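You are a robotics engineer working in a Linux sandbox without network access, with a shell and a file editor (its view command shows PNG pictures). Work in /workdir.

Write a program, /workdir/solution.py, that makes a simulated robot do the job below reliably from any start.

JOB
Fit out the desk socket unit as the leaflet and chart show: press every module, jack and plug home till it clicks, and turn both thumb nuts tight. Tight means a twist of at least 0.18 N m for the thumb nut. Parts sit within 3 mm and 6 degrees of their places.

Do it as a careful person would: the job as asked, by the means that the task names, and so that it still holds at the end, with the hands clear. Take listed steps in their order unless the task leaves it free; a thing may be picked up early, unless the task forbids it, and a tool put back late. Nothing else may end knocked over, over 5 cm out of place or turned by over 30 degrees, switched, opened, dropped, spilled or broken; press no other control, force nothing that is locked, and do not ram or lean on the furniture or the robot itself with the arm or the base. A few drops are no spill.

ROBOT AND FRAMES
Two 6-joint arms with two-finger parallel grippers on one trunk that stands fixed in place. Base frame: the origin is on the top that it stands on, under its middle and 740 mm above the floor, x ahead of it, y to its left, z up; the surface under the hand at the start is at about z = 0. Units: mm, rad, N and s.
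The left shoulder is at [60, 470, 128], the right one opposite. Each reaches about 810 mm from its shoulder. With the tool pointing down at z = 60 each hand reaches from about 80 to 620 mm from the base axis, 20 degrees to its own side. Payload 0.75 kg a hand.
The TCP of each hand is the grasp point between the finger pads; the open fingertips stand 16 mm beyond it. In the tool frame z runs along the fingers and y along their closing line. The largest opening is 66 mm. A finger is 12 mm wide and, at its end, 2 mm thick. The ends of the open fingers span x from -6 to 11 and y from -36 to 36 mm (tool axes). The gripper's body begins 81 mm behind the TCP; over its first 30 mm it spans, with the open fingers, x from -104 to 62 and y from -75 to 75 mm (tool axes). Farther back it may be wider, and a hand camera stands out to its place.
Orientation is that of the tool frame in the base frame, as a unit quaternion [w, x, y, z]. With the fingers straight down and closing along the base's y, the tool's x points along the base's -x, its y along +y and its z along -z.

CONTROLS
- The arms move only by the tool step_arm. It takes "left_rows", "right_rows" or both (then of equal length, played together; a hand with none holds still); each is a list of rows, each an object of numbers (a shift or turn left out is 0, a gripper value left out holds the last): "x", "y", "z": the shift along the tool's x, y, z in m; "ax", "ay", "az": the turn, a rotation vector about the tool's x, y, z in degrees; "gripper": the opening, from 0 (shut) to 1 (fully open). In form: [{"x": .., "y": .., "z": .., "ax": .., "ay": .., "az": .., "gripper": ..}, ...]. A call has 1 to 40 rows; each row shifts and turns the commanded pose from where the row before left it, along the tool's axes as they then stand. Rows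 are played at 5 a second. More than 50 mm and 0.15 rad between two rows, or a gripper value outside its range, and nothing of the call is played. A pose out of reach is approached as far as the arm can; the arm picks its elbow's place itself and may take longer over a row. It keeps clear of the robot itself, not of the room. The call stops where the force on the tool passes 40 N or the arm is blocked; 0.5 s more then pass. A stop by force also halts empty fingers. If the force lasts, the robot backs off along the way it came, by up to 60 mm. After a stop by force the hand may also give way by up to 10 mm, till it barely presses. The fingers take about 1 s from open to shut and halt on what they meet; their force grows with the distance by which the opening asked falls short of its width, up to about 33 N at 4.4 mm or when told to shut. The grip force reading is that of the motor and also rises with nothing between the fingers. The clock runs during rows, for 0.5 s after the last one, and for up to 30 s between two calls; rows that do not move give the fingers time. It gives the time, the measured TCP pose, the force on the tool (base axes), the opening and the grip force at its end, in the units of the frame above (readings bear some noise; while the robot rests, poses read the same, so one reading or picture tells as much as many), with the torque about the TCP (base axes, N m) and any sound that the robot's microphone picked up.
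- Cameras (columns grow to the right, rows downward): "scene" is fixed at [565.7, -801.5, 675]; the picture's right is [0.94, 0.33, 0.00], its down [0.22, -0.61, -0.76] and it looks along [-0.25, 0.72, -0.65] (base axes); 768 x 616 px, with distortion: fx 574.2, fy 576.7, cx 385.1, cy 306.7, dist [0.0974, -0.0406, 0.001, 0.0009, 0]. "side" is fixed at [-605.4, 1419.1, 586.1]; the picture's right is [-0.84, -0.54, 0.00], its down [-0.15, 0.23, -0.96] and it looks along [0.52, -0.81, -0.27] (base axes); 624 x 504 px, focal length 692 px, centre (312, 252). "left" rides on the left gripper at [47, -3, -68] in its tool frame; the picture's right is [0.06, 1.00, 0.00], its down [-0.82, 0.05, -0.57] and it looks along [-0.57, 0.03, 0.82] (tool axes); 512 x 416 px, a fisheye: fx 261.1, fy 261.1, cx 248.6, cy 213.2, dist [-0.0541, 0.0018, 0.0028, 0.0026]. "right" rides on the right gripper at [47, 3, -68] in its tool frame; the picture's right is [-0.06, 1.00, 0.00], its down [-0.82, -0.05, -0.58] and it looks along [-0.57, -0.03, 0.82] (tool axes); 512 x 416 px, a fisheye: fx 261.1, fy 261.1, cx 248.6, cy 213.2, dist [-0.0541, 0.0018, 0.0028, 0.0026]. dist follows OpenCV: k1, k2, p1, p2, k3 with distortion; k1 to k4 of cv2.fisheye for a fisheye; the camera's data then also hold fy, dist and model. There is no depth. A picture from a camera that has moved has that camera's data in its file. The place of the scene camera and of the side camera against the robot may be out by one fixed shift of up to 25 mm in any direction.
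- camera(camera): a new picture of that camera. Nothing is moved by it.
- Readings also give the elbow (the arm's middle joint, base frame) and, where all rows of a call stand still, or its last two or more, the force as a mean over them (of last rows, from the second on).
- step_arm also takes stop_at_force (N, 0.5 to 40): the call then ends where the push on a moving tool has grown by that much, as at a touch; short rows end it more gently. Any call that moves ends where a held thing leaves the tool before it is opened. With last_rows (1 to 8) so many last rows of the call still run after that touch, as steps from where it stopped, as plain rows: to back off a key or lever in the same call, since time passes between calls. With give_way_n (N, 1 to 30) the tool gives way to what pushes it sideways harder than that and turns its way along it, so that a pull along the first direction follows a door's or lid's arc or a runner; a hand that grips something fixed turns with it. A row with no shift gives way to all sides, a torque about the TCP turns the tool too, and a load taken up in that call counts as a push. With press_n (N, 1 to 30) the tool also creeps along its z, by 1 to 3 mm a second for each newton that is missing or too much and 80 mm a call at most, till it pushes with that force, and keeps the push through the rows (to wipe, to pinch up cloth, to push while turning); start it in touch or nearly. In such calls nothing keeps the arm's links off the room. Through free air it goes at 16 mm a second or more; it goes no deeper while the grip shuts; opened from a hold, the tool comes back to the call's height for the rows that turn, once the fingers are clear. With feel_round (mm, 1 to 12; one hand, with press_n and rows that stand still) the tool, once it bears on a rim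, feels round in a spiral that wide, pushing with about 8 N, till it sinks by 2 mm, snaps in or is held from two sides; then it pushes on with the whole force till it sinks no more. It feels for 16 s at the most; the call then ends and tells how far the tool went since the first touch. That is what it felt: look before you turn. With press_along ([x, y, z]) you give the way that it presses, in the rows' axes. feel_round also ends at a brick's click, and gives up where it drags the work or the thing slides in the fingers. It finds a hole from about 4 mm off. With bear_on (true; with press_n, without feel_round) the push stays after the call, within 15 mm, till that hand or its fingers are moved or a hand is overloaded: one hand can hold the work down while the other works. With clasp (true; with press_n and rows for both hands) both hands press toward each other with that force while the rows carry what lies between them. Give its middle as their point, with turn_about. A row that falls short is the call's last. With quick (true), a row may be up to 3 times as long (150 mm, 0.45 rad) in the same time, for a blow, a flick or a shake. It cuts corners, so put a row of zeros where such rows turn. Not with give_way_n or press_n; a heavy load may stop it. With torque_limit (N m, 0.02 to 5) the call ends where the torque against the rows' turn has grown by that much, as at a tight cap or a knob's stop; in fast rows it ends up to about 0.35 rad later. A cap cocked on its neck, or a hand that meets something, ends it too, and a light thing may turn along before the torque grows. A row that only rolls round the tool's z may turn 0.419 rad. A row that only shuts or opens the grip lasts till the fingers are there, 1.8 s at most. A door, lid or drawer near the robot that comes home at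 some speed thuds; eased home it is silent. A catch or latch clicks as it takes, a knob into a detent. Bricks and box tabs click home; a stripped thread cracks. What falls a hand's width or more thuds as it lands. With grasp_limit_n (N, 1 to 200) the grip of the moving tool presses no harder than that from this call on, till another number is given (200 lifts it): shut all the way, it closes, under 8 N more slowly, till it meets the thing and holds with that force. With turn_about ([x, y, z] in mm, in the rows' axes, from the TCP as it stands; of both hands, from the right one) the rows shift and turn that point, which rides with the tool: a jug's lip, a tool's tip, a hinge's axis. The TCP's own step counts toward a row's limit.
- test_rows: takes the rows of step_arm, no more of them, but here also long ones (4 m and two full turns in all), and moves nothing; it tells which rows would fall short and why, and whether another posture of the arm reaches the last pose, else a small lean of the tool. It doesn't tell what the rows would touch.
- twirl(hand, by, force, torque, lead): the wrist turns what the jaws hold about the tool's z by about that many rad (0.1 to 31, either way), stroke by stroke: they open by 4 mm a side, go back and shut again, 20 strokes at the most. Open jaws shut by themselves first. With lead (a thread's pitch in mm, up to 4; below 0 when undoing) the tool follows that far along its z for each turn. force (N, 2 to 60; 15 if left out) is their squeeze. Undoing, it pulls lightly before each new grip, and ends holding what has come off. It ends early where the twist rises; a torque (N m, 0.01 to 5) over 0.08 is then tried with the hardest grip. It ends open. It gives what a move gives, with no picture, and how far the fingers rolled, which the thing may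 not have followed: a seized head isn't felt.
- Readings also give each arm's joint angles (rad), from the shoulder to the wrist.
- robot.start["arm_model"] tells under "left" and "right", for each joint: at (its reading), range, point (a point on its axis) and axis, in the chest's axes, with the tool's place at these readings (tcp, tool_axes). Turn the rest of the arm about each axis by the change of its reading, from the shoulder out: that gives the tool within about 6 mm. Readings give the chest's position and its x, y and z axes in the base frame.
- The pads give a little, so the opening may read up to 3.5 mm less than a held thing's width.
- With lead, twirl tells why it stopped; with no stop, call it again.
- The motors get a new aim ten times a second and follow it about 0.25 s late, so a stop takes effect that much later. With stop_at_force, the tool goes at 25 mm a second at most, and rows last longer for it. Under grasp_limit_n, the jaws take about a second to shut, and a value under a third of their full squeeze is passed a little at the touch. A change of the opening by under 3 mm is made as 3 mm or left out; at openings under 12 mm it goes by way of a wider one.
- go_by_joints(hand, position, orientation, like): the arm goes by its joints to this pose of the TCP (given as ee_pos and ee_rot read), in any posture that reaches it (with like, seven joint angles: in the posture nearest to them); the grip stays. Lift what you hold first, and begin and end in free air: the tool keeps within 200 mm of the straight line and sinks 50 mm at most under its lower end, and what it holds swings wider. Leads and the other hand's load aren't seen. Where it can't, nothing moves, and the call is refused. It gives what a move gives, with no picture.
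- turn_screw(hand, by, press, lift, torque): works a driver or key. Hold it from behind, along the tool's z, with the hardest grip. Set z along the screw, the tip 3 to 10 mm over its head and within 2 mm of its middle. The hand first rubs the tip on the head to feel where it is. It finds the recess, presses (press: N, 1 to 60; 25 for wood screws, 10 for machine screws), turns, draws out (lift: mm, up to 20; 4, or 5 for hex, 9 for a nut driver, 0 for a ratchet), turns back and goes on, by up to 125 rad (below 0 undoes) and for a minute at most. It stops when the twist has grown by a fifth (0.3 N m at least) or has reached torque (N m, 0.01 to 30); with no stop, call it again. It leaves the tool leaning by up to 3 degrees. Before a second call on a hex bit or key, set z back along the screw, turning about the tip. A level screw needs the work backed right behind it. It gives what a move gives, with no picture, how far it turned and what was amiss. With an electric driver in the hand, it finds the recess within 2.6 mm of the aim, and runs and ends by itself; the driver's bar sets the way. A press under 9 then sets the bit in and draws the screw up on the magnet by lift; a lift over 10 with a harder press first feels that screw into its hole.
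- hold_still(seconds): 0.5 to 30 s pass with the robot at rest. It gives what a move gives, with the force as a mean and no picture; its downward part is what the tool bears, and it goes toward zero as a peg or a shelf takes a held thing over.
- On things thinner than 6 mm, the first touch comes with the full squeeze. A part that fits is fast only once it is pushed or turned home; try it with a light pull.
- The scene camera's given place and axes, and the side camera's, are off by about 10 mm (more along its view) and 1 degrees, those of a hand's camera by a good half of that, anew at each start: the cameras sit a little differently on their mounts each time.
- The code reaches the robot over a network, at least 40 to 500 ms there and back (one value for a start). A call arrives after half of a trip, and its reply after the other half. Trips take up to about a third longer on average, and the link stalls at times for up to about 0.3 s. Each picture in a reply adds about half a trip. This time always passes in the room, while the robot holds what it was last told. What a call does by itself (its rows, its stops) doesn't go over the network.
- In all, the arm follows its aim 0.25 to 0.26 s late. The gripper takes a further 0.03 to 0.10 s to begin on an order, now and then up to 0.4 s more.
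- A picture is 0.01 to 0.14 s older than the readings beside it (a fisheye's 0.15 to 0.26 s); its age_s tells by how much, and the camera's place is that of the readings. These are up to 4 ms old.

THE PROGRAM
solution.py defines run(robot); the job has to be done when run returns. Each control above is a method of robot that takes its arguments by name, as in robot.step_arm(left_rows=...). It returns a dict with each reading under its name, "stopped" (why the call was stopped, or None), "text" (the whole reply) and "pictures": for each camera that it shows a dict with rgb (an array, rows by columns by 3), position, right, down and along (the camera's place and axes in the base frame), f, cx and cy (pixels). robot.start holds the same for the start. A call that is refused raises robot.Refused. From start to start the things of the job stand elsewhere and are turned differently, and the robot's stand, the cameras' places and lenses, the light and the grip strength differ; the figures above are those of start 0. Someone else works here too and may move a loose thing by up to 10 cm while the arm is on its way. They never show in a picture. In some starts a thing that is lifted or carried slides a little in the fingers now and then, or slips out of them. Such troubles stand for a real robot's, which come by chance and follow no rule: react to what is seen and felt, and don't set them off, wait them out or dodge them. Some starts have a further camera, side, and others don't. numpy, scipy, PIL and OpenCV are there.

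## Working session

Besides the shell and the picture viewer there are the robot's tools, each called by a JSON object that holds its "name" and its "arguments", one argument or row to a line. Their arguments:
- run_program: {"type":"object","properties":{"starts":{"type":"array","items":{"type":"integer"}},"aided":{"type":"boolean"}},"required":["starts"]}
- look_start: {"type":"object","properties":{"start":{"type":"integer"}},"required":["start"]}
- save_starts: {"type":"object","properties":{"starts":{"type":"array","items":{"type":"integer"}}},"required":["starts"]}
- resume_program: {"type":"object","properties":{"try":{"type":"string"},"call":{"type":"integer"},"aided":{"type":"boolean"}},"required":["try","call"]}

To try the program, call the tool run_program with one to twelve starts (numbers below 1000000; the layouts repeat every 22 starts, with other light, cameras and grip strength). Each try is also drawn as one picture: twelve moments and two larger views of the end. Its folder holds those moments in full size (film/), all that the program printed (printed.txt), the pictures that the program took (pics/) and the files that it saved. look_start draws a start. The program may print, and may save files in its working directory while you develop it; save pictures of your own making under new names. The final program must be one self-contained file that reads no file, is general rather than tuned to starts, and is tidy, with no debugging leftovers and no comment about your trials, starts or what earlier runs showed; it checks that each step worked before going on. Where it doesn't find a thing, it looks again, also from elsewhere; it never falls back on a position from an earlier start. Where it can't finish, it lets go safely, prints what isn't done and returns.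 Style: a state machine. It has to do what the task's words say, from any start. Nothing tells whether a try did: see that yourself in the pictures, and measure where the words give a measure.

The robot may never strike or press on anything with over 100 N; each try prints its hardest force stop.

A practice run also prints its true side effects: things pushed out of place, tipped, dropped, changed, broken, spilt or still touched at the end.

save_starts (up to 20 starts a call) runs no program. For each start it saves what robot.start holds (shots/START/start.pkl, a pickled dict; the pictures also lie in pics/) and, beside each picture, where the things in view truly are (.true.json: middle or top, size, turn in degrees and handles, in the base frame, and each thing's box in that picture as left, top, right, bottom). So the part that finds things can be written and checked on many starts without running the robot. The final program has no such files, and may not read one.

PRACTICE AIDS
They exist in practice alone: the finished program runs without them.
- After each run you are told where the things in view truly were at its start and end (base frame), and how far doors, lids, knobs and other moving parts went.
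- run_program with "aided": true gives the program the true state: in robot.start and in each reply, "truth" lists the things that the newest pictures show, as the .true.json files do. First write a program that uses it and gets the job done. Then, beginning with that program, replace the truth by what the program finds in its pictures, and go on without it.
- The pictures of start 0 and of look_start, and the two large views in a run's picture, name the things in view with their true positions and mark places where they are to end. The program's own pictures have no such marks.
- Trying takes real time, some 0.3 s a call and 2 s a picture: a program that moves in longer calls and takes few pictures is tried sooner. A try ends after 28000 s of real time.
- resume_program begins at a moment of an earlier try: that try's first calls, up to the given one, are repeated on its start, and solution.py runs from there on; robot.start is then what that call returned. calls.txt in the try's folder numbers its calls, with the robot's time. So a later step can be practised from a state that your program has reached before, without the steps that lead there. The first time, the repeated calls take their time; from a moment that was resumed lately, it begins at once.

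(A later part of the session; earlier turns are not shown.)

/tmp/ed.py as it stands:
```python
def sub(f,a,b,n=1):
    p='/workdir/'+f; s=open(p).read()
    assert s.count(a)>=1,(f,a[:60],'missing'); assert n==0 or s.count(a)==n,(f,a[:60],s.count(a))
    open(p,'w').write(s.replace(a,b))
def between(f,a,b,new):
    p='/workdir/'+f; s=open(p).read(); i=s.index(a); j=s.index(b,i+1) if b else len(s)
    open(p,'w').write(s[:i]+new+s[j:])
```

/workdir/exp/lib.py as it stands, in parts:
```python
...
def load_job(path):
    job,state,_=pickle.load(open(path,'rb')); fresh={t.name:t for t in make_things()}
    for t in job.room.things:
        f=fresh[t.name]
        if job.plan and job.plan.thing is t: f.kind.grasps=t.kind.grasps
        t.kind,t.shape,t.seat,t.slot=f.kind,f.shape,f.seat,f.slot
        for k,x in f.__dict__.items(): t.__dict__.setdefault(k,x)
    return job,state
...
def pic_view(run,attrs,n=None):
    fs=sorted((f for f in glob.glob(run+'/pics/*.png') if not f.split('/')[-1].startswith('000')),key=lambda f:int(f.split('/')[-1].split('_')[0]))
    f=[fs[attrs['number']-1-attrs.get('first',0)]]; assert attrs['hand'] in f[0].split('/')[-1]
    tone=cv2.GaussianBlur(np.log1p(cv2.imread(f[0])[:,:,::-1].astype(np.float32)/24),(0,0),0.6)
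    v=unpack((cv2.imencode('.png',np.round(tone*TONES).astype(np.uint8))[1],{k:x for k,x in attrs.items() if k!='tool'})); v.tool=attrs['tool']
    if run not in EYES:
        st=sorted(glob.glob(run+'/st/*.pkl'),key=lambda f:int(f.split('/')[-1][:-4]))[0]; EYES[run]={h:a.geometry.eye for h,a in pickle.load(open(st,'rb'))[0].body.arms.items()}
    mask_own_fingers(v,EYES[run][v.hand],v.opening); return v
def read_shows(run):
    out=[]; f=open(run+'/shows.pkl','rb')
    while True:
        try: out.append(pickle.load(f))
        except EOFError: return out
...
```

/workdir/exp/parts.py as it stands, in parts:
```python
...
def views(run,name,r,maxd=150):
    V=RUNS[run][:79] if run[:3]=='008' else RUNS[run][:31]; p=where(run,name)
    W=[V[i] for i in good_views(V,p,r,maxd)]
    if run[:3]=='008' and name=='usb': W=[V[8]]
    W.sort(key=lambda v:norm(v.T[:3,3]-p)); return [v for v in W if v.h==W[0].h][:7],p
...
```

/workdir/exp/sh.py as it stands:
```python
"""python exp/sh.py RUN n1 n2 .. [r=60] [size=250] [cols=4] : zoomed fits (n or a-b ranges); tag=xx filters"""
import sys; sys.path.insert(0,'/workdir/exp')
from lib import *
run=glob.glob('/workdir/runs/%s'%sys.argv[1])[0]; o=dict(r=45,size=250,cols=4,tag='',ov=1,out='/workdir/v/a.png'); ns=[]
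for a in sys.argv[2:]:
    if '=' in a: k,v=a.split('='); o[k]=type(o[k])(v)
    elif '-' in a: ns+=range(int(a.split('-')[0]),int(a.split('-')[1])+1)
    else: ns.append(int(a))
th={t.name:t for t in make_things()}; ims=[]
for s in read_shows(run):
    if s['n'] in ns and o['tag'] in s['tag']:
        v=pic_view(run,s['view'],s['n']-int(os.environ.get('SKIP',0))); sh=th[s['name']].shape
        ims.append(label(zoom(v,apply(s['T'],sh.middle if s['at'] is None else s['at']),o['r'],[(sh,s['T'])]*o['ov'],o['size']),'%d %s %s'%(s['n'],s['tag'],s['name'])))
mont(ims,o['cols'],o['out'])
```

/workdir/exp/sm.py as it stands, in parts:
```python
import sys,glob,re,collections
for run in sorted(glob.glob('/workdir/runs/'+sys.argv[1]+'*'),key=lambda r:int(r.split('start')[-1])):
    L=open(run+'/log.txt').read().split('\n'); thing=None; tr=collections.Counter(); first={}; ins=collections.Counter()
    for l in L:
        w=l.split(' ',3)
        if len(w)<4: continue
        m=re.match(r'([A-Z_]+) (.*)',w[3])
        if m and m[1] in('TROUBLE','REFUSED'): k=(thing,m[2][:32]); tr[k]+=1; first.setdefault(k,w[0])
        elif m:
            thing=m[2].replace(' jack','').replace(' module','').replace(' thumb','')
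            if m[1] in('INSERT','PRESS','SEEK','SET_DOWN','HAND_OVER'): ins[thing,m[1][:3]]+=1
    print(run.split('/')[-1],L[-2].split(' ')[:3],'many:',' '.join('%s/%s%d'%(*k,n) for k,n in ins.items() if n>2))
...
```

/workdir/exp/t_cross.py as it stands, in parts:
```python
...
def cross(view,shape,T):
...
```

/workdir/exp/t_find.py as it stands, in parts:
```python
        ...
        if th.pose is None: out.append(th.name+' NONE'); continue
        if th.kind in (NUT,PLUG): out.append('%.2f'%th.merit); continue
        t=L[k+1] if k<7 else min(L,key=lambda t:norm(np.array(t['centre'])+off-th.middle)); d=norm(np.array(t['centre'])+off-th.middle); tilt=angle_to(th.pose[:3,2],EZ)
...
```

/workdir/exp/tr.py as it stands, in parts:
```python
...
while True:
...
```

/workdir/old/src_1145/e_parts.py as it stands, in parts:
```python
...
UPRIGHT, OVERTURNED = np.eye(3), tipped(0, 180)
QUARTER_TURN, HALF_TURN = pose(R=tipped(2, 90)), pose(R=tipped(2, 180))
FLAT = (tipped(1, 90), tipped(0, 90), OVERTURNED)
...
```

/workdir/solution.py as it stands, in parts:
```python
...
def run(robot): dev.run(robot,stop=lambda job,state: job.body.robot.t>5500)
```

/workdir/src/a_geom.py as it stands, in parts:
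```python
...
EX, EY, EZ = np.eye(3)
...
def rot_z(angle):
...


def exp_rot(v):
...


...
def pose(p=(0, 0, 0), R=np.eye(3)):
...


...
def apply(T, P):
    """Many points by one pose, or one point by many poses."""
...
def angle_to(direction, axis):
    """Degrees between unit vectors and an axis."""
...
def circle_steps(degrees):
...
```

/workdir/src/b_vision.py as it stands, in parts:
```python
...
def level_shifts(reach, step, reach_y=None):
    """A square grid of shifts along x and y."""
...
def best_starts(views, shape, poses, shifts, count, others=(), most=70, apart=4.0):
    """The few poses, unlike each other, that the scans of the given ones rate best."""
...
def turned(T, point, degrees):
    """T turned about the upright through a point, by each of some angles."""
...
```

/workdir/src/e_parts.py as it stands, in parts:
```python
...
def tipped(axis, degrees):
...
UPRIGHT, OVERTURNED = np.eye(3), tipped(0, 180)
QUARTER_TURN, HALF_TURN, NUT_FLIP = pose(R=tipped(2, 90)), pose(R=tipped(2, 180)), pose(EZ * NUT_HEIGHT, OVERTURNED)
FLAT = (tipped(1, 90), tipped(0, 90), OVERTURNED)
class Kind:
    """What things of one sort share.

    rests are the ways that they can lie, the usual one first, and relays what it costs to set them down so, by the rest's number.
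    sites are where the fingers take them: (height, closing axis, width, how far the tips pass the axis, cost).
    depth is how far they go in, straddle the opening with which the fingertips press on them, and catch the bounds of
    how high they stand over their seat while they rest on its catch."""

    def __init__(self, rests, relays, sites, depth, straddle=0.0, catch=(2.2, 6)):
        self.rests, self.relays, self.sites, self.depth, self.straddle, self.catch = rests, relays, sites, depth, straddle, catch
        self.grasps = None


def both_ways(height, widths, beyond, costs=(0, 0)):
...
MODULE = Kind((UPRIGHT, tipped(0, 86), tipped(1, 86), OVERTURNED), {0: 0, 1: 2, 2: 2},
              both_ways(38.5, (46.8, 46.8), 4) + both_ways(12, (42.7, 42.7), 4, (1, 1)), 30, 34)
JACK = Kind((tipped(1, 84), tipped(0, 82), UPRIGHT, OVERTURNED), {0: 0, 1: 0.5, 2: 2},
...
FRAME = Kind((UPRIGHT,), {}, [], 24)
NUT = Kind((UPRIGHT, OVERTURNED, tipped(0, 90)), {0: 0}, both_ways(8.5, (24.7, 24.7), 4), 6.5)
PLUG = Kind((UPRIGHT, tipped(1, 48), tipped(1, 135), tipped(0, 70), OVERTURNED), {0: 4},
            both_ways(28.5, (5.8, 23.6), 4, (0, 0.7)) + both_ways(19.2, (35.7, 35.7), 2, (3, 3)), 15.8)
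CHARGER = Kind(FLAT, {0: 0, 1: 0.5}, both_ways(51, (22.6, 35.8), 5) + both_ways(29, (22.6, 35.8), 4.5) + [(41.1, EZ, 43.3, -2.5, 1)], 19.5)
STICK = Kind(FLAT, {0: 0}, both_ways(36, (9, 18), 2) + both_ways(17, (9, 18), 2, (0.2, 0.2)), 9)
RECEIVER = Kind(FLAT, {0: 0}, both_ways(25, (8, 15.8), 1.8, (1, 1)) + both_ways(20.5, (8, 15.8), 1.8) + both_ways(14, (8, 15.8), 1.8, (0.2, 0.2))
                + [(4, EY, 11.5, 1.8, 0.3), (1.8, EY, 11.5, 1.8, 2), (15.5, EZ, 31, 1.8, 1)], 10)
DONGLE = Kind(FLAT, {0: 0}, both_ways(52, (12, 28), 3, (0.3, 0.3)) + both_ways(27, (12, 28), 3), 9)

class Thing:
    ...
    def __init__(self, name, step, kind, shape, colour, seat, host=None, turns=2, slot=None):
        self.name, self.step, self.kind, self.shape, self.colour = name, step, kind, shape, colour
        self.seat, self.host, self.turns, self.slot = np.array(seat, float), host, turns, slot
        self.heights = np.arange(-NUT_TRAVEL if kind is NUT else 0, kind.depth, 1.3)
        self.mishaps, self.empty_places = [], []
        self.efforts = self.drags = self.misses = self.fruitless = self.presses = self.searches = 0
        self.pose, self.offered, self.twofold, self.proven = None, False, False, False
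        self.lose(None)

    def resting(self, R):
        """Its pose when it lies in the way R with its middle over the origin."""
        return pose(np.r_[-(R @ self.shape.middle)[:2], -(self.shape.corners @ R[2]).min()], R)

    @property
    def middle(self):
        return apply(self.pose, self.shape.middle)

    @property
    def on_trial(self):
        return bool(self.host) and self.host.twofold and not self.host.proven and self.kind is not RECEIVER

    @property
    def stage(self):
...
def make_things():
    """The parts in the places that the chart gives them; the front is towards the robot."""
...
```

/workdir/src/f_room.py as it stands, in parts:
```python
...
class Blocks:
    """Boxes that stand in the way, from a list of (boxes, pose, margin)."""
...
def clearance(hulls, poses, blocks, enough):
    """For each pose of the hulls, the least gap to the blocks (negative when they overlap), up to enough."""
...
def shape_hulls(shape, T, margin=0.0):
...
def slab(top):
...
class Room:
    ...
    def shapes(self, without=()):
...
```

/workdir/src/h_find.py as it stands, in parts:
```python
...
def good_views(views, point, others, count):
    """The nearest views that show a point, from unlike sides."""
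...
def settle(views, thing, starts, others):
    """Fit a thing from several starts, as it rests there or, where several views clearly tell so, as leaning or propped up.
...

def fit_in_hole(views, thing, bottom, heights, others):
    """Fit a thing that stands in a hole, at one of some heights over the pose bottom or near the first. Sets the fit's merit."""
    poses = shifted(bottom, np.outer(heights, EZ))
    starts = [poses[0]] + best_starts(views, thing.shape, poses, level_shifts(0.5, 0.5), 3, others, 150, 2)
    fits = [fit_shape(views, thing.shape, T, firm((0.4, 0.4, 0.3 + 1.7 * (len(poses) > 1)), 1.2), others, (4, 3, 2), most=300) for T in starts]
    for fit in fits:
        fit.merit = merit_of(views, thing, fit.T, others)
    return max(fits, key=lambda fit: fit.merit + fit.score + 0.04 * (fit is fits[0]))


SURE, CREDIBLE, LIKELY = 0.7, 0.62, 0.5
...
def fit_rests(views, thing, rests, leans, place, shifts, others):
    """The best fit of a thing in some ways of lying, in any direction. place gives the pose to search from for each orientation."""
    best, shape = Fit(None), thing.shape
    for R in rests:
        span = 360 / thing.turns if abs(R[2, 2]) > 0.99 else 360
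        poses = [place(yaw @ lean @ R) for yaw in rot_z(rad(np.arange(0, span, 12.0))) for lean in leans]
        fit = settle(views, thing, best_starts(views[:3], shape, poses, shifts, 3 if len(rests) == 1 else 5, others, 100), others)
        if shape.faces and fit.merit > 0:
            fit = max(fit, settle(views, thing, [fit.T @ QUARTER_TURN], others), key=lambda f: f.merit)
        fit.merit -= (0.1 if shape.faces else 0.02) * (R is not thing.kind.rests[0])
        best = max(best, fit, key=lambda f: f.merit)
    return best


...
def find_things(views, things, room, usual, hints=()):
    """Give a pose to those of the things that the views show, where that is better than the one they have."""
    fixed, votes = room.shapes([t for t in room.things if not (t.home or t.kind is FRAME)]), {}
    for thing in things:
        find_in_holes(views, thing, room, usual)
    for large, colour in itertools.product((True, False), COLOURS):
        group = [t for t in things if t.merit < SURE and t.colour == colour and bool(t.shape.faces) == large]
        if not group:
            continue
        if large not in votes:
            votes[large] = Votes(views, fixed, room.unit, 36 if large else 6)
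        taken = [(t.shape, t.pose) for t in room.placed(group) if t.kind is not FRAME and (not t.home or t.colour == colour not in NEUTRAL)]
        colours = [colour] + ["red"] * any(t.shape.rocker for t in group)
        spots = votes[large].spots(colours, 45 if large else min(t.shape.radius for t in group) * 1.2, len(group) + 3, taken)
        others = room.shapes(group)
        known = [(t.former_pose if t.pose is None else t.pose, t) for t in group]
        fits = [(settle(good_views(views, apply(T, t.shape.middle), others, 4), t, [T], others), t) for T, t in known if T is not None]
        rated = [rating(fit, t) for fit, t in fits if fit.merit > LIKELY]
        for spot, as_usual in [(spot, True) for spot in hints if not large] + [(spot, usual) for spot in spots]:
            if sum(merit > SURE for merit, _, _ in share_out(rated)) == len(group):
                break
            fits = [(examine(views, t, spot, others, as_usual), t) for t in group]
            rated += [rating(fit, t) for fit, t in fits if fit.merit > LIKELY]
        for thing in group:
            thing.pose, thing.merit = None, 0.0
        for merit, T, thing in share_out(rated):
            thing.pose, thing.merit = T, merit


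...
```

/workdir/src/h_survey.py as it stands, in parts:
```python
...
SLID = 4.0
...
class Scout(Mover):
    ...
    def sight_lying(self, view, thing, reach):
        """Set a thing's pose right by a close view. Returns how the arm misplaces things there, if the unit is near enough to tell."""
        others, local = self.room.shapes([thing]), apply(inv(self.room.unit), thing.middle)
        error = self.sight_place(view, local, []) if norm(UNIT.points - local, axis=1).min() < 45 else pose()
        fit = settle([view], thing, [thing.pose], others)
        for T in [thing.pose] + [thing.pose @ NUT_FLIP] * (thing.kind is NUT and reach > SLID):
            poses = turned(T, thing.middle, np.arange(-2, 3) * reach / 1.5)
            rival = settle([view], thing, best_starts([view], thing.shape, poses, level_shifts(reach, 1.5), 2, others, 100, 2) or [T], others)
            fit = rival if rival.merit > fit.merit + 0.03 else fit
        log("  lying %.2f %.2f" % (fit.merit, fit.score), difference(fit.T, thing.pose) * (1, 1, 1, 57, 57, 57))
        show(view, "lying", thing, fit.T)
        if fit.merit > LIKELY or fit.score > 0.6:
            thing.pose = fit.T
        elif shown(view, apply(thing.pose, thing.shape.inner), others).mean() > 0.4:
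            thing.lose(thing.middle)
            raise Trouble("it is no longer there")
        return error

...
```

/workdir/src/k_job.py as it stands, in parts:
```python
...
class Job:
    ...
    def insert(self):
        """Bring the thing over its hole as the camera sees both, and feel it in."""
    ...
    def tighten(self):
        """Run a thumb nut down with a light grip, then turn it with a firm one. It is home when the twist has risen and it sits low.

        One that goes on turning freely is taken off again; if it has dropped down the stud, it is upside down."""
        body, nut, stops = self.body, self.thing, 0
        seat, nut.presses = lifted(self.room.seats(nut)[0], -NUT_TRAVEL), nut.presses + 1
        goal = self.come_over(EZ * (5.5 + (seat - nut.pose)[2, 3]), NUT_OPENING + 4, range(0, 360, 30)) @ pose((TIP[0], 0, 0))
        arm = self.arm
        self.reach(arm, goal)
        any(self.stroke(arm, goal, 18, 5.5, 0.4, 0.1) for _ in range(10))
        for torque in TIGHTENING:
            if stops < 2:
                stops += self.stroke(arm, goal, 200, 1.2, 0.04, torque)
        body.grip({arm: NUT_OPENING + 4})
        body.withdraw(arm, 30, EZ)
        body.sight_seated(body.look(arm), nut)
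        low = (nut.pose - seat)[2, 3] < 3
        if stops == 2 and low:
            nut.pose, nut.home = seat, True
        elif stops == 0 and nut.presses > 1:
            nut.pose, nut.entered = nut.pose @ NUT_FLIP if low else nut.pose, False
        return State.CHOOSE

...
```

```bash
cd /workdir && python exp/sm.py 039 | cut -c1-200 | tail -n +41 | grep -v go_by_joints; W=150 ./lg 039_start90 795 850 'touch|place|host|CHOOSE' | head -36; W=150 ./lg 039_start90 1010 1240 'touch|place|host|CHOOSE|seek|over|DECIDE|RECOVER' | head -70
```

```text
     987 receiver : the fingers did not shut on it a 
039_start95 ['1093', '2438', '98'] many: memory stick/INS5
     131 blank : it is no longer there 
     190 charging : a thing left the fingers x2
     560 memory stick : it does not go in 
039_start96 ['1115', '2532', '95'] many: white carrier/INS5 memory stick/INS3
     111 white carrier : it does not go in x2
     191 white carrier : a thing left the fingers 
     258 blank : it does not go in 
039_start97 ['1051', '2148', '94'] many: memory stick/INS3
     157 blank : a thing left the fingers 
     682 left nut : a thing left the fingers 
039_start98 ['985', '2036', '87'] many: memory stick/INS3
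     137 charging : it is no longer there 
     914 receiver : it does not go in 
039_start99 ['1317', '2835', '119'] many: purple/INS4 memory stick/INS4 receiver/INS3
     67 white carrier : it is no longer there 
     302 switch : a thing left the fingers 
     1230 receiver : it does not go in 
796   lying 0.82 0.65 [0.0 0.1 -0.0 -0.0 -0.0 -2.7]
796   TAKE left thumb nut
796   pick 3.3 right site 8.5 24.7 open 40.7 tilt 0 skew 0 [275.4 -138.8 7.9]
799   lying 0.79 0.62 [0.1 0.1 0.0 0.1 -0.0 1.0]
800   reached [0.8 -1.1 -0.2] [0.5 0.4 0.5]
801   shut 24.8 24.7 [0.5 0.9 0.5]
803   load 0.77 0.55 [-1.1 0.0 -0.0] [0.0 -0.7 -0.0] 24.8
803   DECIDE left thumb nut
803   next 3.2 right tilt 1
803   SET_DOWN left thumb nut
803   down at [280.0 0.0 6.9] [0.0 0.0 1.0]
806   load 0.80 0.58 [-0.6 -0.2 -0.5] [0.4 -0.4 0.0] 24.8
809   down [-2.2 7.2 7.5] [2.6 6.4 6.0]
809   TROUBLE something is under it
809   RECOVER left thumb nut
811   CHECK_HOLD left thumb nut
815   load 0.67 0.46 [-0.5 -0.2 0.1] [0.3 0.8 -0.0] 24.8
815   load 0.84 0.66 [-0.1 -0.0 -0.6] [-0.2 0.8 0.0] 24.8
816   DECIDE left thumb nut
816   next 3.2 right tilt 1
816   SET_DOWN left thumb nut
816   down at [280.0 0.0 6.9] [0.0 0.0 1.0]
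818   load 0.76 0.51 [-0.9 -0.2 -0.3] [0.2 -0.7 0.0] 24.8 best 0.80 0.58 [0.8 -0.2 -2.0] [0.4 1.7 -0.0]
821   down [-1.4 5.7 6.1] [0.7 3.5 2.8]
821   TROUBLE something is under it
821   RECOVER left thumb nut
823   CHECK_HOLD left thumb nut
827   load 0.66 0.45 [-0.7 -0.2 0.2] [0.3 0.3 -0.0] 24.8
827   load 0.84 0.66 [-0.2 -0.0 -0.6] [-0.2 0.8 0.0] 24.8
828   DECIDE left thumb nut
828   next 4.7 right tilt 1
828   SET_DOWN left thumb nut
828   down at [280.0 0.0 6.9] [0.0 0.0 1.0]
830   load 0.78 0.53 [-0.4 -0.2 -0.5] [0.3 -0.1 0.0] 24.8
833   down [-1.2 5.2 5.7] [-0.2 2.8 2.8]
833   TROUBLE something is under it
1010   felt [-0.2 0.8 -2.3] [-1.3 -1.8 -0.1]
1012   INSPECT safety plug
1013   seated 0.84 0.70 [-0.6 -0.3 0.8 1.4 -1.0 0.1]
1014   APPROACH charger
1014   pick 5.3 right site 29.0 35.8 open 51.8 tilt 16 skew 0 [117.4 -109.7 46.9]
1016   lying 0.02 0.02 [0.0 -0.3 -0.0 0.0 0.0 0.0]
1016   TROUBLE it is no longer there
1019   SEEK charger
1023   APPROACH charger
1023   pick 8.5 left site 29.0 35.8 open 51.8 tilt 15 skew 0 [301.9 -44.6 11.4]
1026   lying 0.82 0.78 [0.6 -0.7 -0.1 0.0 -0.1 -0.0]
1026   TAKE charger
1026   pick 8.3 left site 29.0 35.8 open 51.8 tilt 15 skew 0 [302.5 -45.3 11.2]
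1029   lying 0.79 0.70 [-1.6 -0.1 -0.3 0.1 -0.2 -0.0]
1030   reached [-0.2 1.1 0.3] [1.0 -5.1 -0.6]
1031   shut 34.9 35.8 [0.5 -3.1 -0.2]
1033   load 0.58 0.38 [0.1 -0.5 -0.3] [0.3 0.3 -0.6] 34.9 best 0.75 0.76 [-37.7 -0.1 4.7] [0.1 -101.9 -0.1]
1033   CHECK_HOLD charger
1037   load 0.57 0.41 [0.2 0.1 -0.0] [-0.5 0.1 0.1] 34.9
1037   load 0.59 0.37 [0.3 -0.0 -0.6] [-0.2 0.5 0.1] 34.9 best 0.76 0.73 [-37.0 0.0 26.1] [-0.0 -78.8 0.2]
1038   next 7.4 left tilt 75
1038   SET_DOWN charger
1038   down at [160.0 70.0 11.3] [-1.0 0.0 0.0]
1040   load 0.59 0.34 [-0.1 -0.2 -0.0] [0.1 0.3 -0.2] 34.9 best 0.86 0.85 [-33.6 0.1 13.3] [0.2 -84.0 0.1]
1040   CHECK_HOLD charger
1044   load 0.57 0.42 [-0.1 -0.0 0.3] [-0.4 -0.0 0.0] 34.9
1044   load 0.61 0.42 [0.1 0.1 -0.4] [0.1 0.5 0.3] 34.9 best 0.81 0.79 [-37.5 -0.2 23.5] [0.2 -83.2 0.0]
1045   next 7.4 left tilt 75
1045   SET_DOWN charger
1045   down at [160.0 70.0 11.3] [-1.0 0.0 0.0]
1047   load 0.59 0.35 [0.2 -0.0 -0.1] [-0.1 0.5 0.1] 34.9 best 0.87 0.86 [-33.3 0.1 13.2] [0.2 -83.9 0.0]
1050   down [-1.0 1.3 -0.4] [-0.7 3.6 -1.1]
1053   APPROACH charger
1053   pick 4.4 left site 29.0 35.8 open 51.8 tilt 15 skew 0 [159.0 71.2 11.2]
1055   lying 0.75 0.48 [-0.7 -0.1 -0.2 -0.0 0.1 -0.3]
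1055   TAKE charger
1055   pick 4.0 left site 29.0 35.8 open 51.8 tilt 15 skew 0 [158.3 71.0 11.0]
1058   lying 0.76 0.54 [0.3 -0.9 -0.3 0.0 0.2 -0.1]
1059   reached [0.7 0.2 -0.1] [-0.9 0.8 -0.5]
1060   shut 34.9 35.8 [0.3 -0.8 0.1]
1062   load 0.78 0.58 [0.8 0.3 -0.3] [-0.1 0.2 -0.6] 34.9
1062   next 3.6 left tilt 75
1062   HAND_OVER charger
1062   meet [331.4 52.5 104.9] site 51.0 35.8 V 90
1064   load 0.77 0.53 [0.8 0.2 -0.3] [-0.1 0.2 -0.4] 34.9
1069   offered 0.54 [-0.5 -0.6 -0.2 -1.3 0.2 -0.2]
1070   reached [-0.5 -0.5 -1.4] [-1.2 -3.0 -1.5]
1071   shut 34.9 35.8 [-1.2 -3.3 0.2]
1075   load 0.74 0.70 [0.5 0.3 -0.0] [-0.4 0.3 0.1] 34.9
1076   next 0.6 right tilt 15
1076   INSERT charger
1080   load 0.73 0.59 [0.7 0.1 0.0] [-0.2 0.6 -0.0] 34.9
1086   felt [-0.3 4.4 0.2] [-1.3 -2.9 0.1]
1088   felt [0.1 8.0 0.2] [2.1 4.3 0.1]
1089   load 0.70 0.64 [0.2 -0.9 -0.2] [0.5 0.1 -0.3] 34.9 best 0.78 0.75 [2.8 -0.2 -1.8] [0.4 2.1 -0.2]
1089   in? [0.6 6.6 0.3 1.7 -2.7 0.4] hand 0.70 hole 0.56 -1.4
1092   load 0.68 0.54 [0.5 -0.7 -0.3] [0.6 0.2 -0.2] 34.9 best 0.73 0.66 [4.2 -0.3 -1.4] [0.2 5.3 -0.2]
1096   felt [4.6 6.5 2.2] [-1.4 -3.5 -0.1]
1098   felt [8.8 12.3 2.7] [-1.4 -5.0 0.0]
1099   load 0.67 0.54 [0.2 -1.1 -0.3] [0.8 0.0 -0.3] 34.9 best 0.75 0.70 [2.9 -0.3 -1.9] [0.3 2.3 -0.3]
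1099   in? [9.4 13.3 0.6 2.7 -2.5 -0.7] hand 0.67 hole 0.54 13.5
1102   load 0.68 0.52 [0.3 -0.8 -0.4] [0.7 0.0 -0.2] 34.9 best 0.73 0.54 [0.6 -0.9 3.6] [0.8 -0.6 -0.3]
1107   felt [1.1 -1.9 0.7] [-1.9 -3.9 1.1]
1109   felt [4.1 -1.5 1.2] [-0.5 -2.2 0.6]
1110   load 0.69 0.56 [0.1 -0.4 -0.3] [0.3 -0.1 -0.3] 34.9 best 0.78 0.73 [3.9 -0.4 -1.4] [0.4 5.1 -0.3]
1110   in? [4.6 -1.3 1.0 4.4 -2.8 -0.8] hand 0.69 hole 0.51 7.5
1111   TROUBLE it does not go in
1113   CHECK_HOLD charger
1117   load 0.52 0.32 [1.8 -0.5 -0.6] [0.2 1.7 -0.3] 34.9 best 0.58 0.38 [2.6 -0.4 -1.7] [0.6 1.6 -0.4]
1117   load 0.72 0.71 [0.0 0.1 0.0] [0.0 0.2 0.3] 34.9
```

```bash
cd /workdir && python exp/tr.py 039_start90 charger 0 1300 | awk 'NR%2==1' | cut -c1-70 | head -30; python exp/sh.py 039_start90 1026 1029 1033 1037 1040 1055 1062 1075 1080 r=50 size=210 cols=5; W=130 ./lg 039_start90 1117 1290 'touch|place|host|CHOOSE|seek|over|DECIDE|RECOVER|load|felt|reached|pick|lying' | tr '\n' ';' | cut -c1-1500
```

```text
1 phone charger [282.0, -15.0, 23.0] 90.0 81
808 phone charger [282.0, -30.0, 19.0] 90.0 78
810 phone charger [282.0, -31.0, 19.0] 90.0 79
823 phone charger [282.0, -33.0, 19.0] 90.0 79
844 phone charger [282.0, -34.0, 19.0] 90.0 80
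847 phone charger [282.0, -39.0, 20.0] 90.0 81
856 phone charger [283.0, -44.0, 12.0] 90.0 90
1032 phone charger [283.0, -43.0, 70.0] 90.0 90
1035 phone charger [354.0, 3.0, 123.0] -119.0 96
1039 phone charger [179.0, 71.0, 62.0] -90.0 90
1042 phone charger [354.0, 3.0, 121.0] -118.0 96
1047 phone charger [179.0, 70.0, 62.0] -90.0 90
1049 phone charger [180.0, 70.0, 20.0] -90.0 90
1061 phone charger [178.0, 72.0, 71.0] -90.0 90
1071 phone charger [329.0, 45.0, 156.0] 150.0 170
1077 phone charger [345.0, 31.0, 137.0] 91.0 179
1079 phone charger [345.0, 30.0, 113.0] 90.0 179
1082 phone charger [343.0, 31.0, 104.0] 91.0 179
1084 phone charger [344.0, 30.0, 101.0] 91.0 179
1087 phone charger [342.0, 35.0, 82.0] 91.0 178
1090 phone charger [342.0, 37.0, 123.0] 91.0 178
1092 phone charger [346.0, 31.0, 116.0] 90.0 177
1094 phone charger [344.0, 31.0, 103.0] 91.0 177
1096 phone charger [347.0, 37.0, 83.0] 91.0 178
1098 phone charger [351.0, 42.0, 83.0] 90.0 177
1101 phone charger [344.0, 31.0, 114.0] 90.0 177
1104 phone charger [342.0, 29.0, 106.0] 91.0 177
1106 phone charger [345.0, 27.0, 82.0] 90.0 178
1108 phone charger [346.0, 26.0, 83.0] 90.0 176
1112 phone charger [346.0, 25.0, 123.0] 90.0 176
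1118   next 3.3 right tilt 17;1118   INSERT charger;1130   in? [3.0 4.5 1.1 1.8 -1.4 -1.5] hand 0.70 hole 0.59 18.1;1142   in? [4.5 12.5 1.0 2.3 -1.5 -1.4] hand 0.70 hole 0.53 17.3;1154   in? [3.1 5.3 1.3 2.7 -1.7 -0.1] hand 0.69 hole 0.58 5.3;1155   TROUBLE it does not go in;1157   CHECK_HOLD charger;1162   next 8.4 right tilt 18;1162   INSERT charger;1167   CHECK_HOLD charger;1172   next 8.4 right tilt 18;1172   INSERT charger;1182   in? [6.3 12.3 1.2 2.7 -1.4 0.2] hand 0.71 hole 0.56 18.2;1191   in? [3.7 10.0 1.4 2.1 -1.5 -2.6] hand 0.73 hole 0.55 17.8;1200   in? [9.1 12.9 1.1 3.1 -1.5 -0.3] hand 0.71 hole 0.53 18.9;1201   TROUBLE it does not go in;1203   CHECK_HOLD charger;1208   next 15.9 right tilt 18;1208   INSERT charger;1218   in? [7.5 12.5 1.5 3.1 -0.9 -1.9] hand 0.71 hole 0.52 9.2;1228   in? [5.3 13.2 1.0 2.8 -1.6 -1.7] hand 0.71 hole 0.53 9.3;1240   in? [6.4 6.5 1.0 2.4 -1.9 -2.0] hand 0.72 hole 0.56 6.4;1241   TROUBLE it does not go in;1243   CHECK_HOLD charger;1248   next 25.8 right tilt 18;1254   SEEK charger;1258   APPROACH charger;1260   TAKE charger;1265   shut 21.9 22.6 [-0.4 -0.2 -0.1];1267   next 3.8 right tilt 166;1267   HAND_OVER charger;1267   meet [328.4 9.6 148.8] site 51.0 22.6 V 151;1274   offered 0.53 [-0.2 -0.2 0.2 0.4 -0.2 0.1];1276   shut 21.9 22.6 [0.6 0.9 -0.2];1278   REFUSED go_by_joints it found no way there; nothing moved;1281   next 0.4 left tilt 14;1281   INSERT charger;
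```

View /workdir/v/a.png

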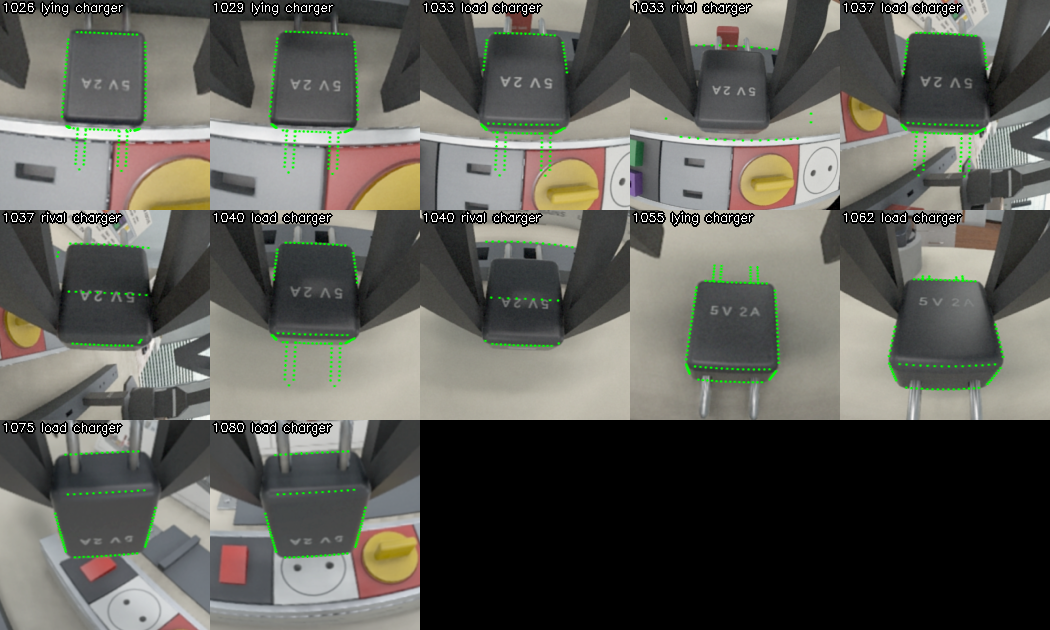

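```bash
cd /workdir && W=170 ./lg 039_start90 60 76 'touch|place|host|cal ' | head -16; W=170 ./lg 039_start90 1016 1023 | grep seek; python exp/t_find.py 039 all | cut -c1-240 | grep "<\|NONE"; grep -n "def clearance" -A24 src/f_room.py; grep -n "def shapes" -A8 src/f_room.py; cat exp/t_mod.py | head -24
```

```text
65   frame 0.73/1155/12/0 0.73/1155/12/0 0.73/1155/12/0
65   board 0.65
65   board 0.72
65   unit [343.8 -67.0 0.0] ((charger, 0.57))
65   seek 30 ((charger, 0.64, [300.0 -19.0 21.0]))
69   seek 32 ((charger, 0.60, [281.0 -16.0 14.0]))
73   seek 34 ((charger, 0.61, [117.0 -110.0 48.0]))
1019   seek 0 ((charger, 0.00, None))
1021   seek 1 ((charger, 0.00, None))
1023   seek 2 ((charger, 0.77, [302.0 -45.0 11.0]))
85 0.77 <switch d1 tilt 1/0 yaw -90> 0.80 0.81 0.82 0.84 0.82 0.81 0.79 0.83 0.82 0.87 0.81 0.87 0.83 0.78 0.81 0.89 0.72 3s
90 0.84 0.82 0.83 0.85 0.88 0.87 0.84 0.87 0.85 0.87 0.86 0.87 0.85 0.84 0.64 <charger d20 tilt 99/81 yaw 0> 0.77 0.87 0.70 25s
34:def clearance(hulls, poses, blocks, enough):
35-    """For each pose of the hulls, the least gap to the blocks (negative when they overlap), up to enough."""
36-    out = np.full(len(poses), float(enough))
37-    for first in range(0, len(poses), 40):
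38-        T = poses[first:first + 40]
39-        centres = hulls.centres @ T[:, :3, :3].transpose(0, 2, 1) + T[:, None, :3, 3]
40-        middle = centres.mean((0, 1))
41-        span = (norm(centres - middle, axis=2) + hulls.radii).max()
42-        near = np.flatnonzero(box_distance(apply(blocks.back, middle), blocks.half) - blocks.margins < span + enough)
43-        local = (centres @ blocks.back[near, :3, :3].reshape(-1, 3).T).reshape(centres.shape[:2] + (-1, 3)) + blocks.back[near, :3, 3]
44-        n, p, b = np.nonzero(box_distance(local, blocks.half[near]) - blocks.margins[near] - hulls.radii[:, None] < enough)
45-        b = near[b]
46-        M = blocks.back[b] @ T[n]
47-        R = M[:, :3, :3].transpose(0, 2, 1)
48-        across = np.cross((hulls.edges[p] @ R)[:, :, None], np.eye(3)).reshape(-1, 9, 3)
49-        axes = np.concatenate([np.broadcast_to(np.eye(3), R.shape), hulls.normals[p] @ R, unit(across + 1e-6)], 1)
50-        along = (hulls.corners[p] @ R + M[:, None, :3, 3]) @ axes.transpose(0, 2, 1)
51-        gaps = (np.maximum(along.min(1), -along.max(1)) - (np.abs(axes) @ blocks.half[b][:, :, None])[..., 0]).max(1)
52-        np.minimum.at(out, first + n, gaps - hulls.margins[p] - blocks.margins[b])
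53-    return out
54-
55-
56-def gripper_hulls(*widths, body_margin=5, trail=0):
57-    """What the gripper sweeps between some openings, and its body when it goes back by trail."""
58-    fingers, body = finger_corners(widths, (TIP[2], 2, -15, -31, -55, -81)), box_corners(BODY_BOXES - np.outer((trail, 0), EZ))
109:    def shapes(self, without=()):
110-        return [(UNIT, self.unit)] + TRUNK + self.furniture + [(t.shape, t.pose) for t in self.placed(without)]
111-
112-    def blocks(self, without=(), more=()):
113-        solids = [(shape.boxes, T, 0) for shape, T in self.shapes(without)]
114-        return Blocks(self.unexplored + KEEP_OUT + [(BEYOND_TABLE, self.unit, 0)] + solids + list(more))
115-
116-    def seats(self, thing):
117-        """The poses in which a thing is in its place."""
import sys; sys.path.insert(0,'/workdir/exp')
from lib import *
import json
def load(run):
    w=pickle.load(open(run+'/wide.pkl','rb')); views=[pic_view(run,a) for a in w['views']]
    st=sorted(glob.glob(run+'/st/*.pkl'),key=lambda f:int(f.split('/')[-1][:-4]))[0]; job,_=load_job(st)
    s=int(run.split('start')[-1])%22; L=json.load(open(glob.glob(f'/workdir/shots/{s}/pics/*scene*.true.json')[0]))['things']
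    fr=[t for t in L if t['name']=='top frame'][0]; off=job.room.unit[:3,3]-(345 if fr['centre'][0]>420 else 295,round((fr['centre'][1]+15)/50)*50-15,0)
    return views,job,L,off
if __name__=='__main__':
  ims=[]
  for s,names in ((7,['switch']),(8,['switch']),(10,['switch','black carrier']),(9,['switch'])):
    views,job,L,off=load('runs/031_start%d'%s); room=job.room
    for name in names:
        th=[t for t in room.things if t.name==name][0]; t=L[1 if name=='switch' else 5]
        T=pose((np.array(t['centre'])+off)*(1,1,0),rot_z(rad(t['yaw']+90))); others=room.shapes([x for x in room.things if x.colour=='black' and x.kind is MODULE])
        V=good_views(views,apply(T,(0,0,12)),others,4); f=settle(V,th,[T],others)
        print(s,name,'merit %.2f score %.2f'%(f.merit,f.score),[tuple(np.round(face_error(v,th.shape,f.T,others),2).tolist()) for v in V],[round(fit_shape([v],th.shape,f.T,firm(.7,.2),others,reaches=(3,)).score,2) for v in V])
        ims+=[zoom(v,apply(f.T,th.shape.middle),45,[(th.shape,f.T)]*(k<2),150) for k,v in enumerate(V[:2]+V)]
  mont(ims,6,'v/a.png')
```

```bash
cd /workdir && grep -n "def slab" -A4 src/f_room.py; grep -n "class Blocks" -A14 src/f_room.py; grep -n "def shape_hulls" -A4 src/f_room.py; cat > exp/t_flip.py <<'EOF'
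import sys; sys.path.insert(0,'/workdir/exp')
from lib import *
from multiprocessing import Pool
th={t.name:t for t in make_things()}
H={NUT:6.9,CHARGER:41.1,RECEIVER:20.5,STICK:29,DONGLE:39}
def one(run):
    out=[]; states=sorted((int(f.split('/')[-1][:-4]),f) for f in glob.glob(run+'/st/*.pkl'))
    for s in read_shows(run):
        t=th[s['name']]
        if s['tag']=='lying' and (t.kind in H and t.kind is not NUT or t.kind is MODULE and t.turns!=4):
            v=pic_view(run,s['view']); r=[]
            job,_=load_job([f for n,f in states if n<=s['n']][-1]); room=job.room
            others=room.shapes([x for x in room.things if x.name==t.name])
            L=QUARTER_TURN if t.kind is MODULE else pose(EZ*2*H[t.kind],OVERTURNED)
            for T in (s['T'],s['T']@L):
                st=best_starts([v],t.shape,turned(T,apply(T,t.shape.middle),(-5,0,5)),level_shifts(4,1.5),2,others,100,2)
                f=settle([v],t,[T]+st,others); r+=[f.merit,f.score]
            out.append((run[-11:],s['n'],t.name,'%.0f'%s['T'][2,2],np.round(r,2)))
    return out
if __name__=='__main__':
    with Pool(2) as p: R=sum(p.map(one,sorted(glob.glob('/workdir/runs/03[89]_*'))),[])
    for name in dict.fromkeys(r[2] for r in R):
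        a=np.array([r[4] for r in R if r[2]==name]); print(name,len(a),np.percentile(a[:,0]-a[:,2],(0,5,50,95)).round(2))
    for r in R:
        if r[4][2]>r[4][0]+0.01 and r[4][2]>0.5: print(*r)
EOF
timeout 570 python exp/t_flip.py
```

```text
82:def slab(top):
83-    return np.array([[(-2000, -2000, -500), (2000, 2000, top)]], float), pose(), 0
84-
85-
86-TRUNK = [(solid_shape(np.concatenate([round_boxes(53, 0, 48), round_boxes(35, 48, 108)])), pose()),
21:class Blocks:
22-    """Boxes that stand in the way, from a list of (boxes, pose, margin)."""
23-
24-    def __init__(self, groups):
25-        self.back = np.concatenate([inv(T @ pose(boxes.mean(1))) for boxes, T, _ in groups])
26-        self.half = np.concatenate([(boxes[:, 1] - boxes[:, 0]) / 2 for boxes, _, _ in groups])
27-        self.margins = np.concatenate([np.broadcast_to(margin, len(boxes)) for boxes, _, margin in groups])
28-
29-
30-def box_distance(local, half):
31-    return norm(np.maximum(np.abs(local) - half, 0), axis=-1)
32-
33-
34-def clearance(hulls, poses, blocks, enough):
35-    """For each pose of the hulls, the least gap to the blocks (negative when they overlap), up to enough."""
67:def shape_hulls(shape, T, margin=0.0):
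68-    return Hulls(apply(T, box_corners(shape.boxes)), margin)
69-
70-
71-UPPER_BOXES = np.array([[(-22, -32, -25), (22, 32, 322)], [(-22, -32, 278), (80, 32, 322)]], float)
charging module 68 [-0.01  0.38  0.43  0.46]
white socket 59 [0.   0.03 0.25 0.27]
white carrier 111 [0.   0.52 0.66 0.69]
black carrier 68 [0.   0.29 0.53 0.61]
red socket 60 [0.03 0.11 0.25 0.28]
switch 66 [-0.12 -0.08  0.02  0.05]
memory stick 138 [-0.01  0.05  0.11  0.14]
charger 53 [-0.05 -0.03  0.06  0.1 ]
receiver 99 [-0.11 -0.02  0.07  0.13]
video dongle 46 [0.01 0.06 0.08 0.1 ]
038_start66 893 charger -1 [0.85 0.64 0.87 0.7 ]
038_start66 896 charger -1 [0.73 0.47 0.76 0.5 ]
038_start67 98 receiver 0 [0.49 0.49 0.51 0.4 ]
038_start67 107 receiver 0 [0.73 0.69 0.75 0.83]
038_start67 157 receiver 0 [0.55 0.47 0.58 0.56]
038_start67 191 receiver 0 [0.53 0.52 0.56 0.58]
038_start67 389 switch 1 [0.83 0.81 0.9  0.81]
038_start67 392 switch 1 [0.79 0.81 0.9  0.82]
038_start67 1097 charger -0 [0.82 0.63 0.85 0.73]
038_start80 263 switch 1 [0.84 0.76 0.87 0.75]
038_start80 266 switch 1 [0.79 0.79 0.87 0.81]
038_start82 240 switch 1 [0.84 0.78 0.89 0.78]
038_start82 243 switch 1 [0.77 0.78 0.89 0.79]
038_start84 975 charger -0 [0.81 0.63 0.83 0.72]
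038_start86 262 switch 1 [0.62 0.55 0.69 0.54]
038_start86 265 switch 1 [0.6  0.64 0.72 0.66]
039_start83 361 switch 1 [0.79 0.86 0.83 0.83]
039_start85 306 switch 1 [0.87 0.77 0.9  0.83]
039_start85 309 switch 1 [0.88 0.81 0.91 0.86]
039_start89 66 receiver 0 [0.5  0.51 0.61 0.7 ]
039_start89 75 receiver 0 [0.48 0.5  0.56 0.52]
039_start90 1055 charger -0 [0.76 0.5  0.78 0.56]
039_start90 1260 charger -1 [0.88 0.83 0.91 0.93]
039_start90 1263 charger -1 [0.86 0.77 0.91 0.93]
```

```bash
cd /workdir && python - <<'EOF'
import sys; sys.path.insert(0,'exp')
from ed import *
f='src/e_parts.py'
sub(f,"QUARTER_TURN, HALF_TURN, NUT_FLIP = pose(R=tipped(2, 90)), pose(R=tipped(2, 180)), pose(EZ * NUT_HEIGHT, OVERTURNED)","QUARTER_TURN, HALF_TURN = pose(R=tipped(2, 90)), pose(R=tipped(2, 180))")
sub(f,'''    how high they stand over their seat while they rest on its catch."""

    def __init__(self, rests, relays, sites, depth, straddle=0.0, catch=(2.2, 6)):
        self.rests, self.relays, self.sites, self.depth, self.straddle, self.catch = rests, relays, sites, depth, straddle, catch
        self.grasps = None
''','''    how high they stand over their seat while they rest on its catch. likeness turns a pose into one that looks much the same."""

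    def __init__(self, rests, relays, sites, depth, straddle=0.0, catch=(2.2, 6), likeness=None):
        self.rests, self.relays, self.sites, self.depth, self.straddle, self.catch = rests, relays, sites, depth, straddle, catch
        self.likeness, self.grasps = likeness, None


def end_for_end(height):
    return pose(EZ * 2 * height, OVERTURNED)
''')
sub(f,"(1, 1)), 30, 34)","(1, 1)), 30, 34, likeness=QUARTER_TURN)")
sub(f,"(24.7, 24.7), 4), 6.5)","(24.7, 24.7), 4), 6.5, likeness=end_for_end(NUT_HEIGHT / 2))")
sub(f,"both_ways(29, (22.6, 35.8), 4.5) + [(41.1, EZ, 43.3, -2.5, 1)], 19.5)","both_ways(29, (22.6, 35.8), 4.5) + [(41.1, EZ, 43.3, -2.5, 1)],\n               19.5, likeness=end_for_end(41.1))")
sub(f,"(0.2, 0.2)), 9)","(0.2, 0.2)), 9, likeness=end_for_end(29))")
sub(f,"(15.5, EZ, 31, 1.8, 1)], 10)","(15.5, EZ, 31, 1.8, 1)], 10, likeness=end_for_end(20.5))")
sub(f,"both_ways(27, (12, 28), 3), 9)","both_ways(27, (12, 28), 3), 9, likeness=end_for_end(39))")
sub(f,"self.pose, self.offered, self.twofold, self.proven = None, False, False, False","self.pose, self.offered, self.evicted, self.twofold, self.proven = None, False, False, False, False")
sub(f,'''    @property
    def middle(self):''','''    def levelled(self):
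        """Its pose as it would lie flat, if it nearly does."""
        ups = [R[2] @ turn for R in self.kind.rests for turn in rot_z(circle_steps(180))]
        axis = np.cross(max(self.pose[:3, :3] @ np.transpose(ups) @ np.eye(len(ups)).T, key=lambda up: up[2]), EZ)
        return self.pose

    @property
    def middle(self):''')
between(f,"    def levelled(self):","    @property\n    def middle",'''    def levelled(self):
        """Its pose as it would lie flat, if it nearly does."""
        ups = (self.pose[:3, :3] @ turn @ R[2] for R in self.kind.rests for turn in rot_z(circle_steps(180)))
        up = max(ups, key=lambda up: up[2])
        return pose(self.middle, exp_rot(np.cross(up, EZ) * (angle_to(up, EZ) < 14))) @ pose(-self.middle) @ self.pose

''')
sub('src/h_survey.py',"[thing.pose @ NUT_FLIP] * (thing.kind is NUT and reach > SLID)","[thing.pose @ NUT.likeness] * (thing.kind is NUT and reach > SLID)")
sub('src/h_survey.py',"fit.merit > LIKELY or fit.score > 0.6:","fit.merit > LIKELY or fit.score > 0.42:")
sub('src/k_job.py',"nut.pose @ NUT_FLIP if low","nut.pose @ NUT.likeness if low")
f='src/h_find.py'
sub(f,'''def fit_in_hole(''','''def settle_loose(views, thing, starts, others):
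    """As settle, with less merit for a thing that would lie partly inside another."""
    fit = settle(views, thing, starts, others)
    if fit.merit > 0 and fit.T[2, 2] < 0.85:
        blocks = Blocks([slab(0)] + [(shape.boxes, T, 0) for shape, T in others])
        fit.merit -= 0.1 * (clearance(shape_hulls(thing.shape, pose()), fit.T[None], blocks, 0)[0] < -4)
    return fit


def fit_in_hole(''')
sub(f,'''        fit = settle(views, thing, best_starts(views[:3], shape, poses, shifts, 3 if len(rests) == 1 else 5, others, 100), others)
        if shape.faces and fit.merit > 0:
            fit = max(fit, settle(views, thing, [fit.T @ QUARTER_TURN], others), key=lambda f: f.merit)
''','''        fit = settle_loose(views, thing, best_starts(views[:3], shape, poses, shifts, 3 if len(rests) == 1 else 5, others, 100), others)
        if thing.kind.likeness is not None and fit.merit > 0:
            fit = max(fit, settle_loose(views, thing, [fit.T @ thing.kind.likeness], others), key=lambda f: f.merit)
''')
sub(f,"        fits = [(settle(good_views(","        fits = [(settle_loose(good_views(")
EOF
grep -n "def angle_to" -A3 src/a_geom.py; grep -n "def exp_rot" -A6 src/a_geom.py; sed -i "s/if th.kind in (NUT,PLUG): out.append('%.2f'%th.merit); continue/if th.kind in (NUT,PLUG): out.append('%.2f'%th.merit+(' <flipped>' if th.kind is NUT and th.pose[2,2]<0.9 else '')); continue/" exp/t_find.py
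(timeout 570 python exp/t_find.py 039 all > /tmp/f39.txt 2>&1 &  timeout 570 python exp/t_find.py 035 all > /tmp/f35.txt 2>&1; wait); timeout 300 python exp/t_find.py 038 all > /tmp/f38.txt 2>&1; cat /tmp/f39.txt /tmp/f35.txt /tmp/f38.txt | cut -c1-220 | grep "<\|NONE\|0\.[56]\|Error"
```

```text
99:def angle_to(direction, axis):
100-    """Degrees between unit vectors and an axis."""
101-    return np.degrees(np.arccos(np.clip(direction @ axis, -1, 1)))
102-
42:def exp_rot(v):
43-    return cv2.Rodrigues(np.asarray(v, float))[0]
44-
45-
46-def log_rot(R):
47-    axis = np.array([R[2, 1] - R[1, 2], R[0, 2] - R[2, 0], R[1, 0] - R[0, 1]]) / 2
48-    cosine = (np.trace(R) - 1) / 2
85 0.77 <switch d1 tilt 1/0 yaw -90> 0.80 0.81 0.82 0.84 0.82 0.81 0.79 0.83 0.82 0.87 0.81 0.87 0.83 0.78 0.81 0.89 0.72 3s
89 0.86 0.81 0.81 0.85 0.87 0.85 0.83 0.85 0.84 0.83 0.87 0.85 0.86 0.82 0.84 0.67 0.86 0.73 24s
90 0.84 0.82 0.83 0.85 0.88 0.87 0.84 0.87 0.85 0.87 0.86 0.87 0.85 0.84 0.63 <charger d5 tilt 79/81 yaw 0> 0.77 0.87 0.70 29s
44 0.75 0.80 0.75 <red socket d6 tilt 0/0 yaw 1> 0.84 0.76 0.85 0.85 0.84 0.83 0.83 0.83 0.82 0.78 0.82 0.78 0.77 0.85 0.72 2s
46 0.85 0.80 0.85 0.80 0.88 0.80 0.76 0.81 0.78 0.82 0.79 0.78 0.89 0.85 0.63 0.80 0.83 0.72 26s
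67 0.86 0.78 0.82 0.85 0.87 0.81 0.85 0.84 0.83 0.82 0.83 0.86 0.84 0.81 0.84 0.69 0.84 0.72 15s
```

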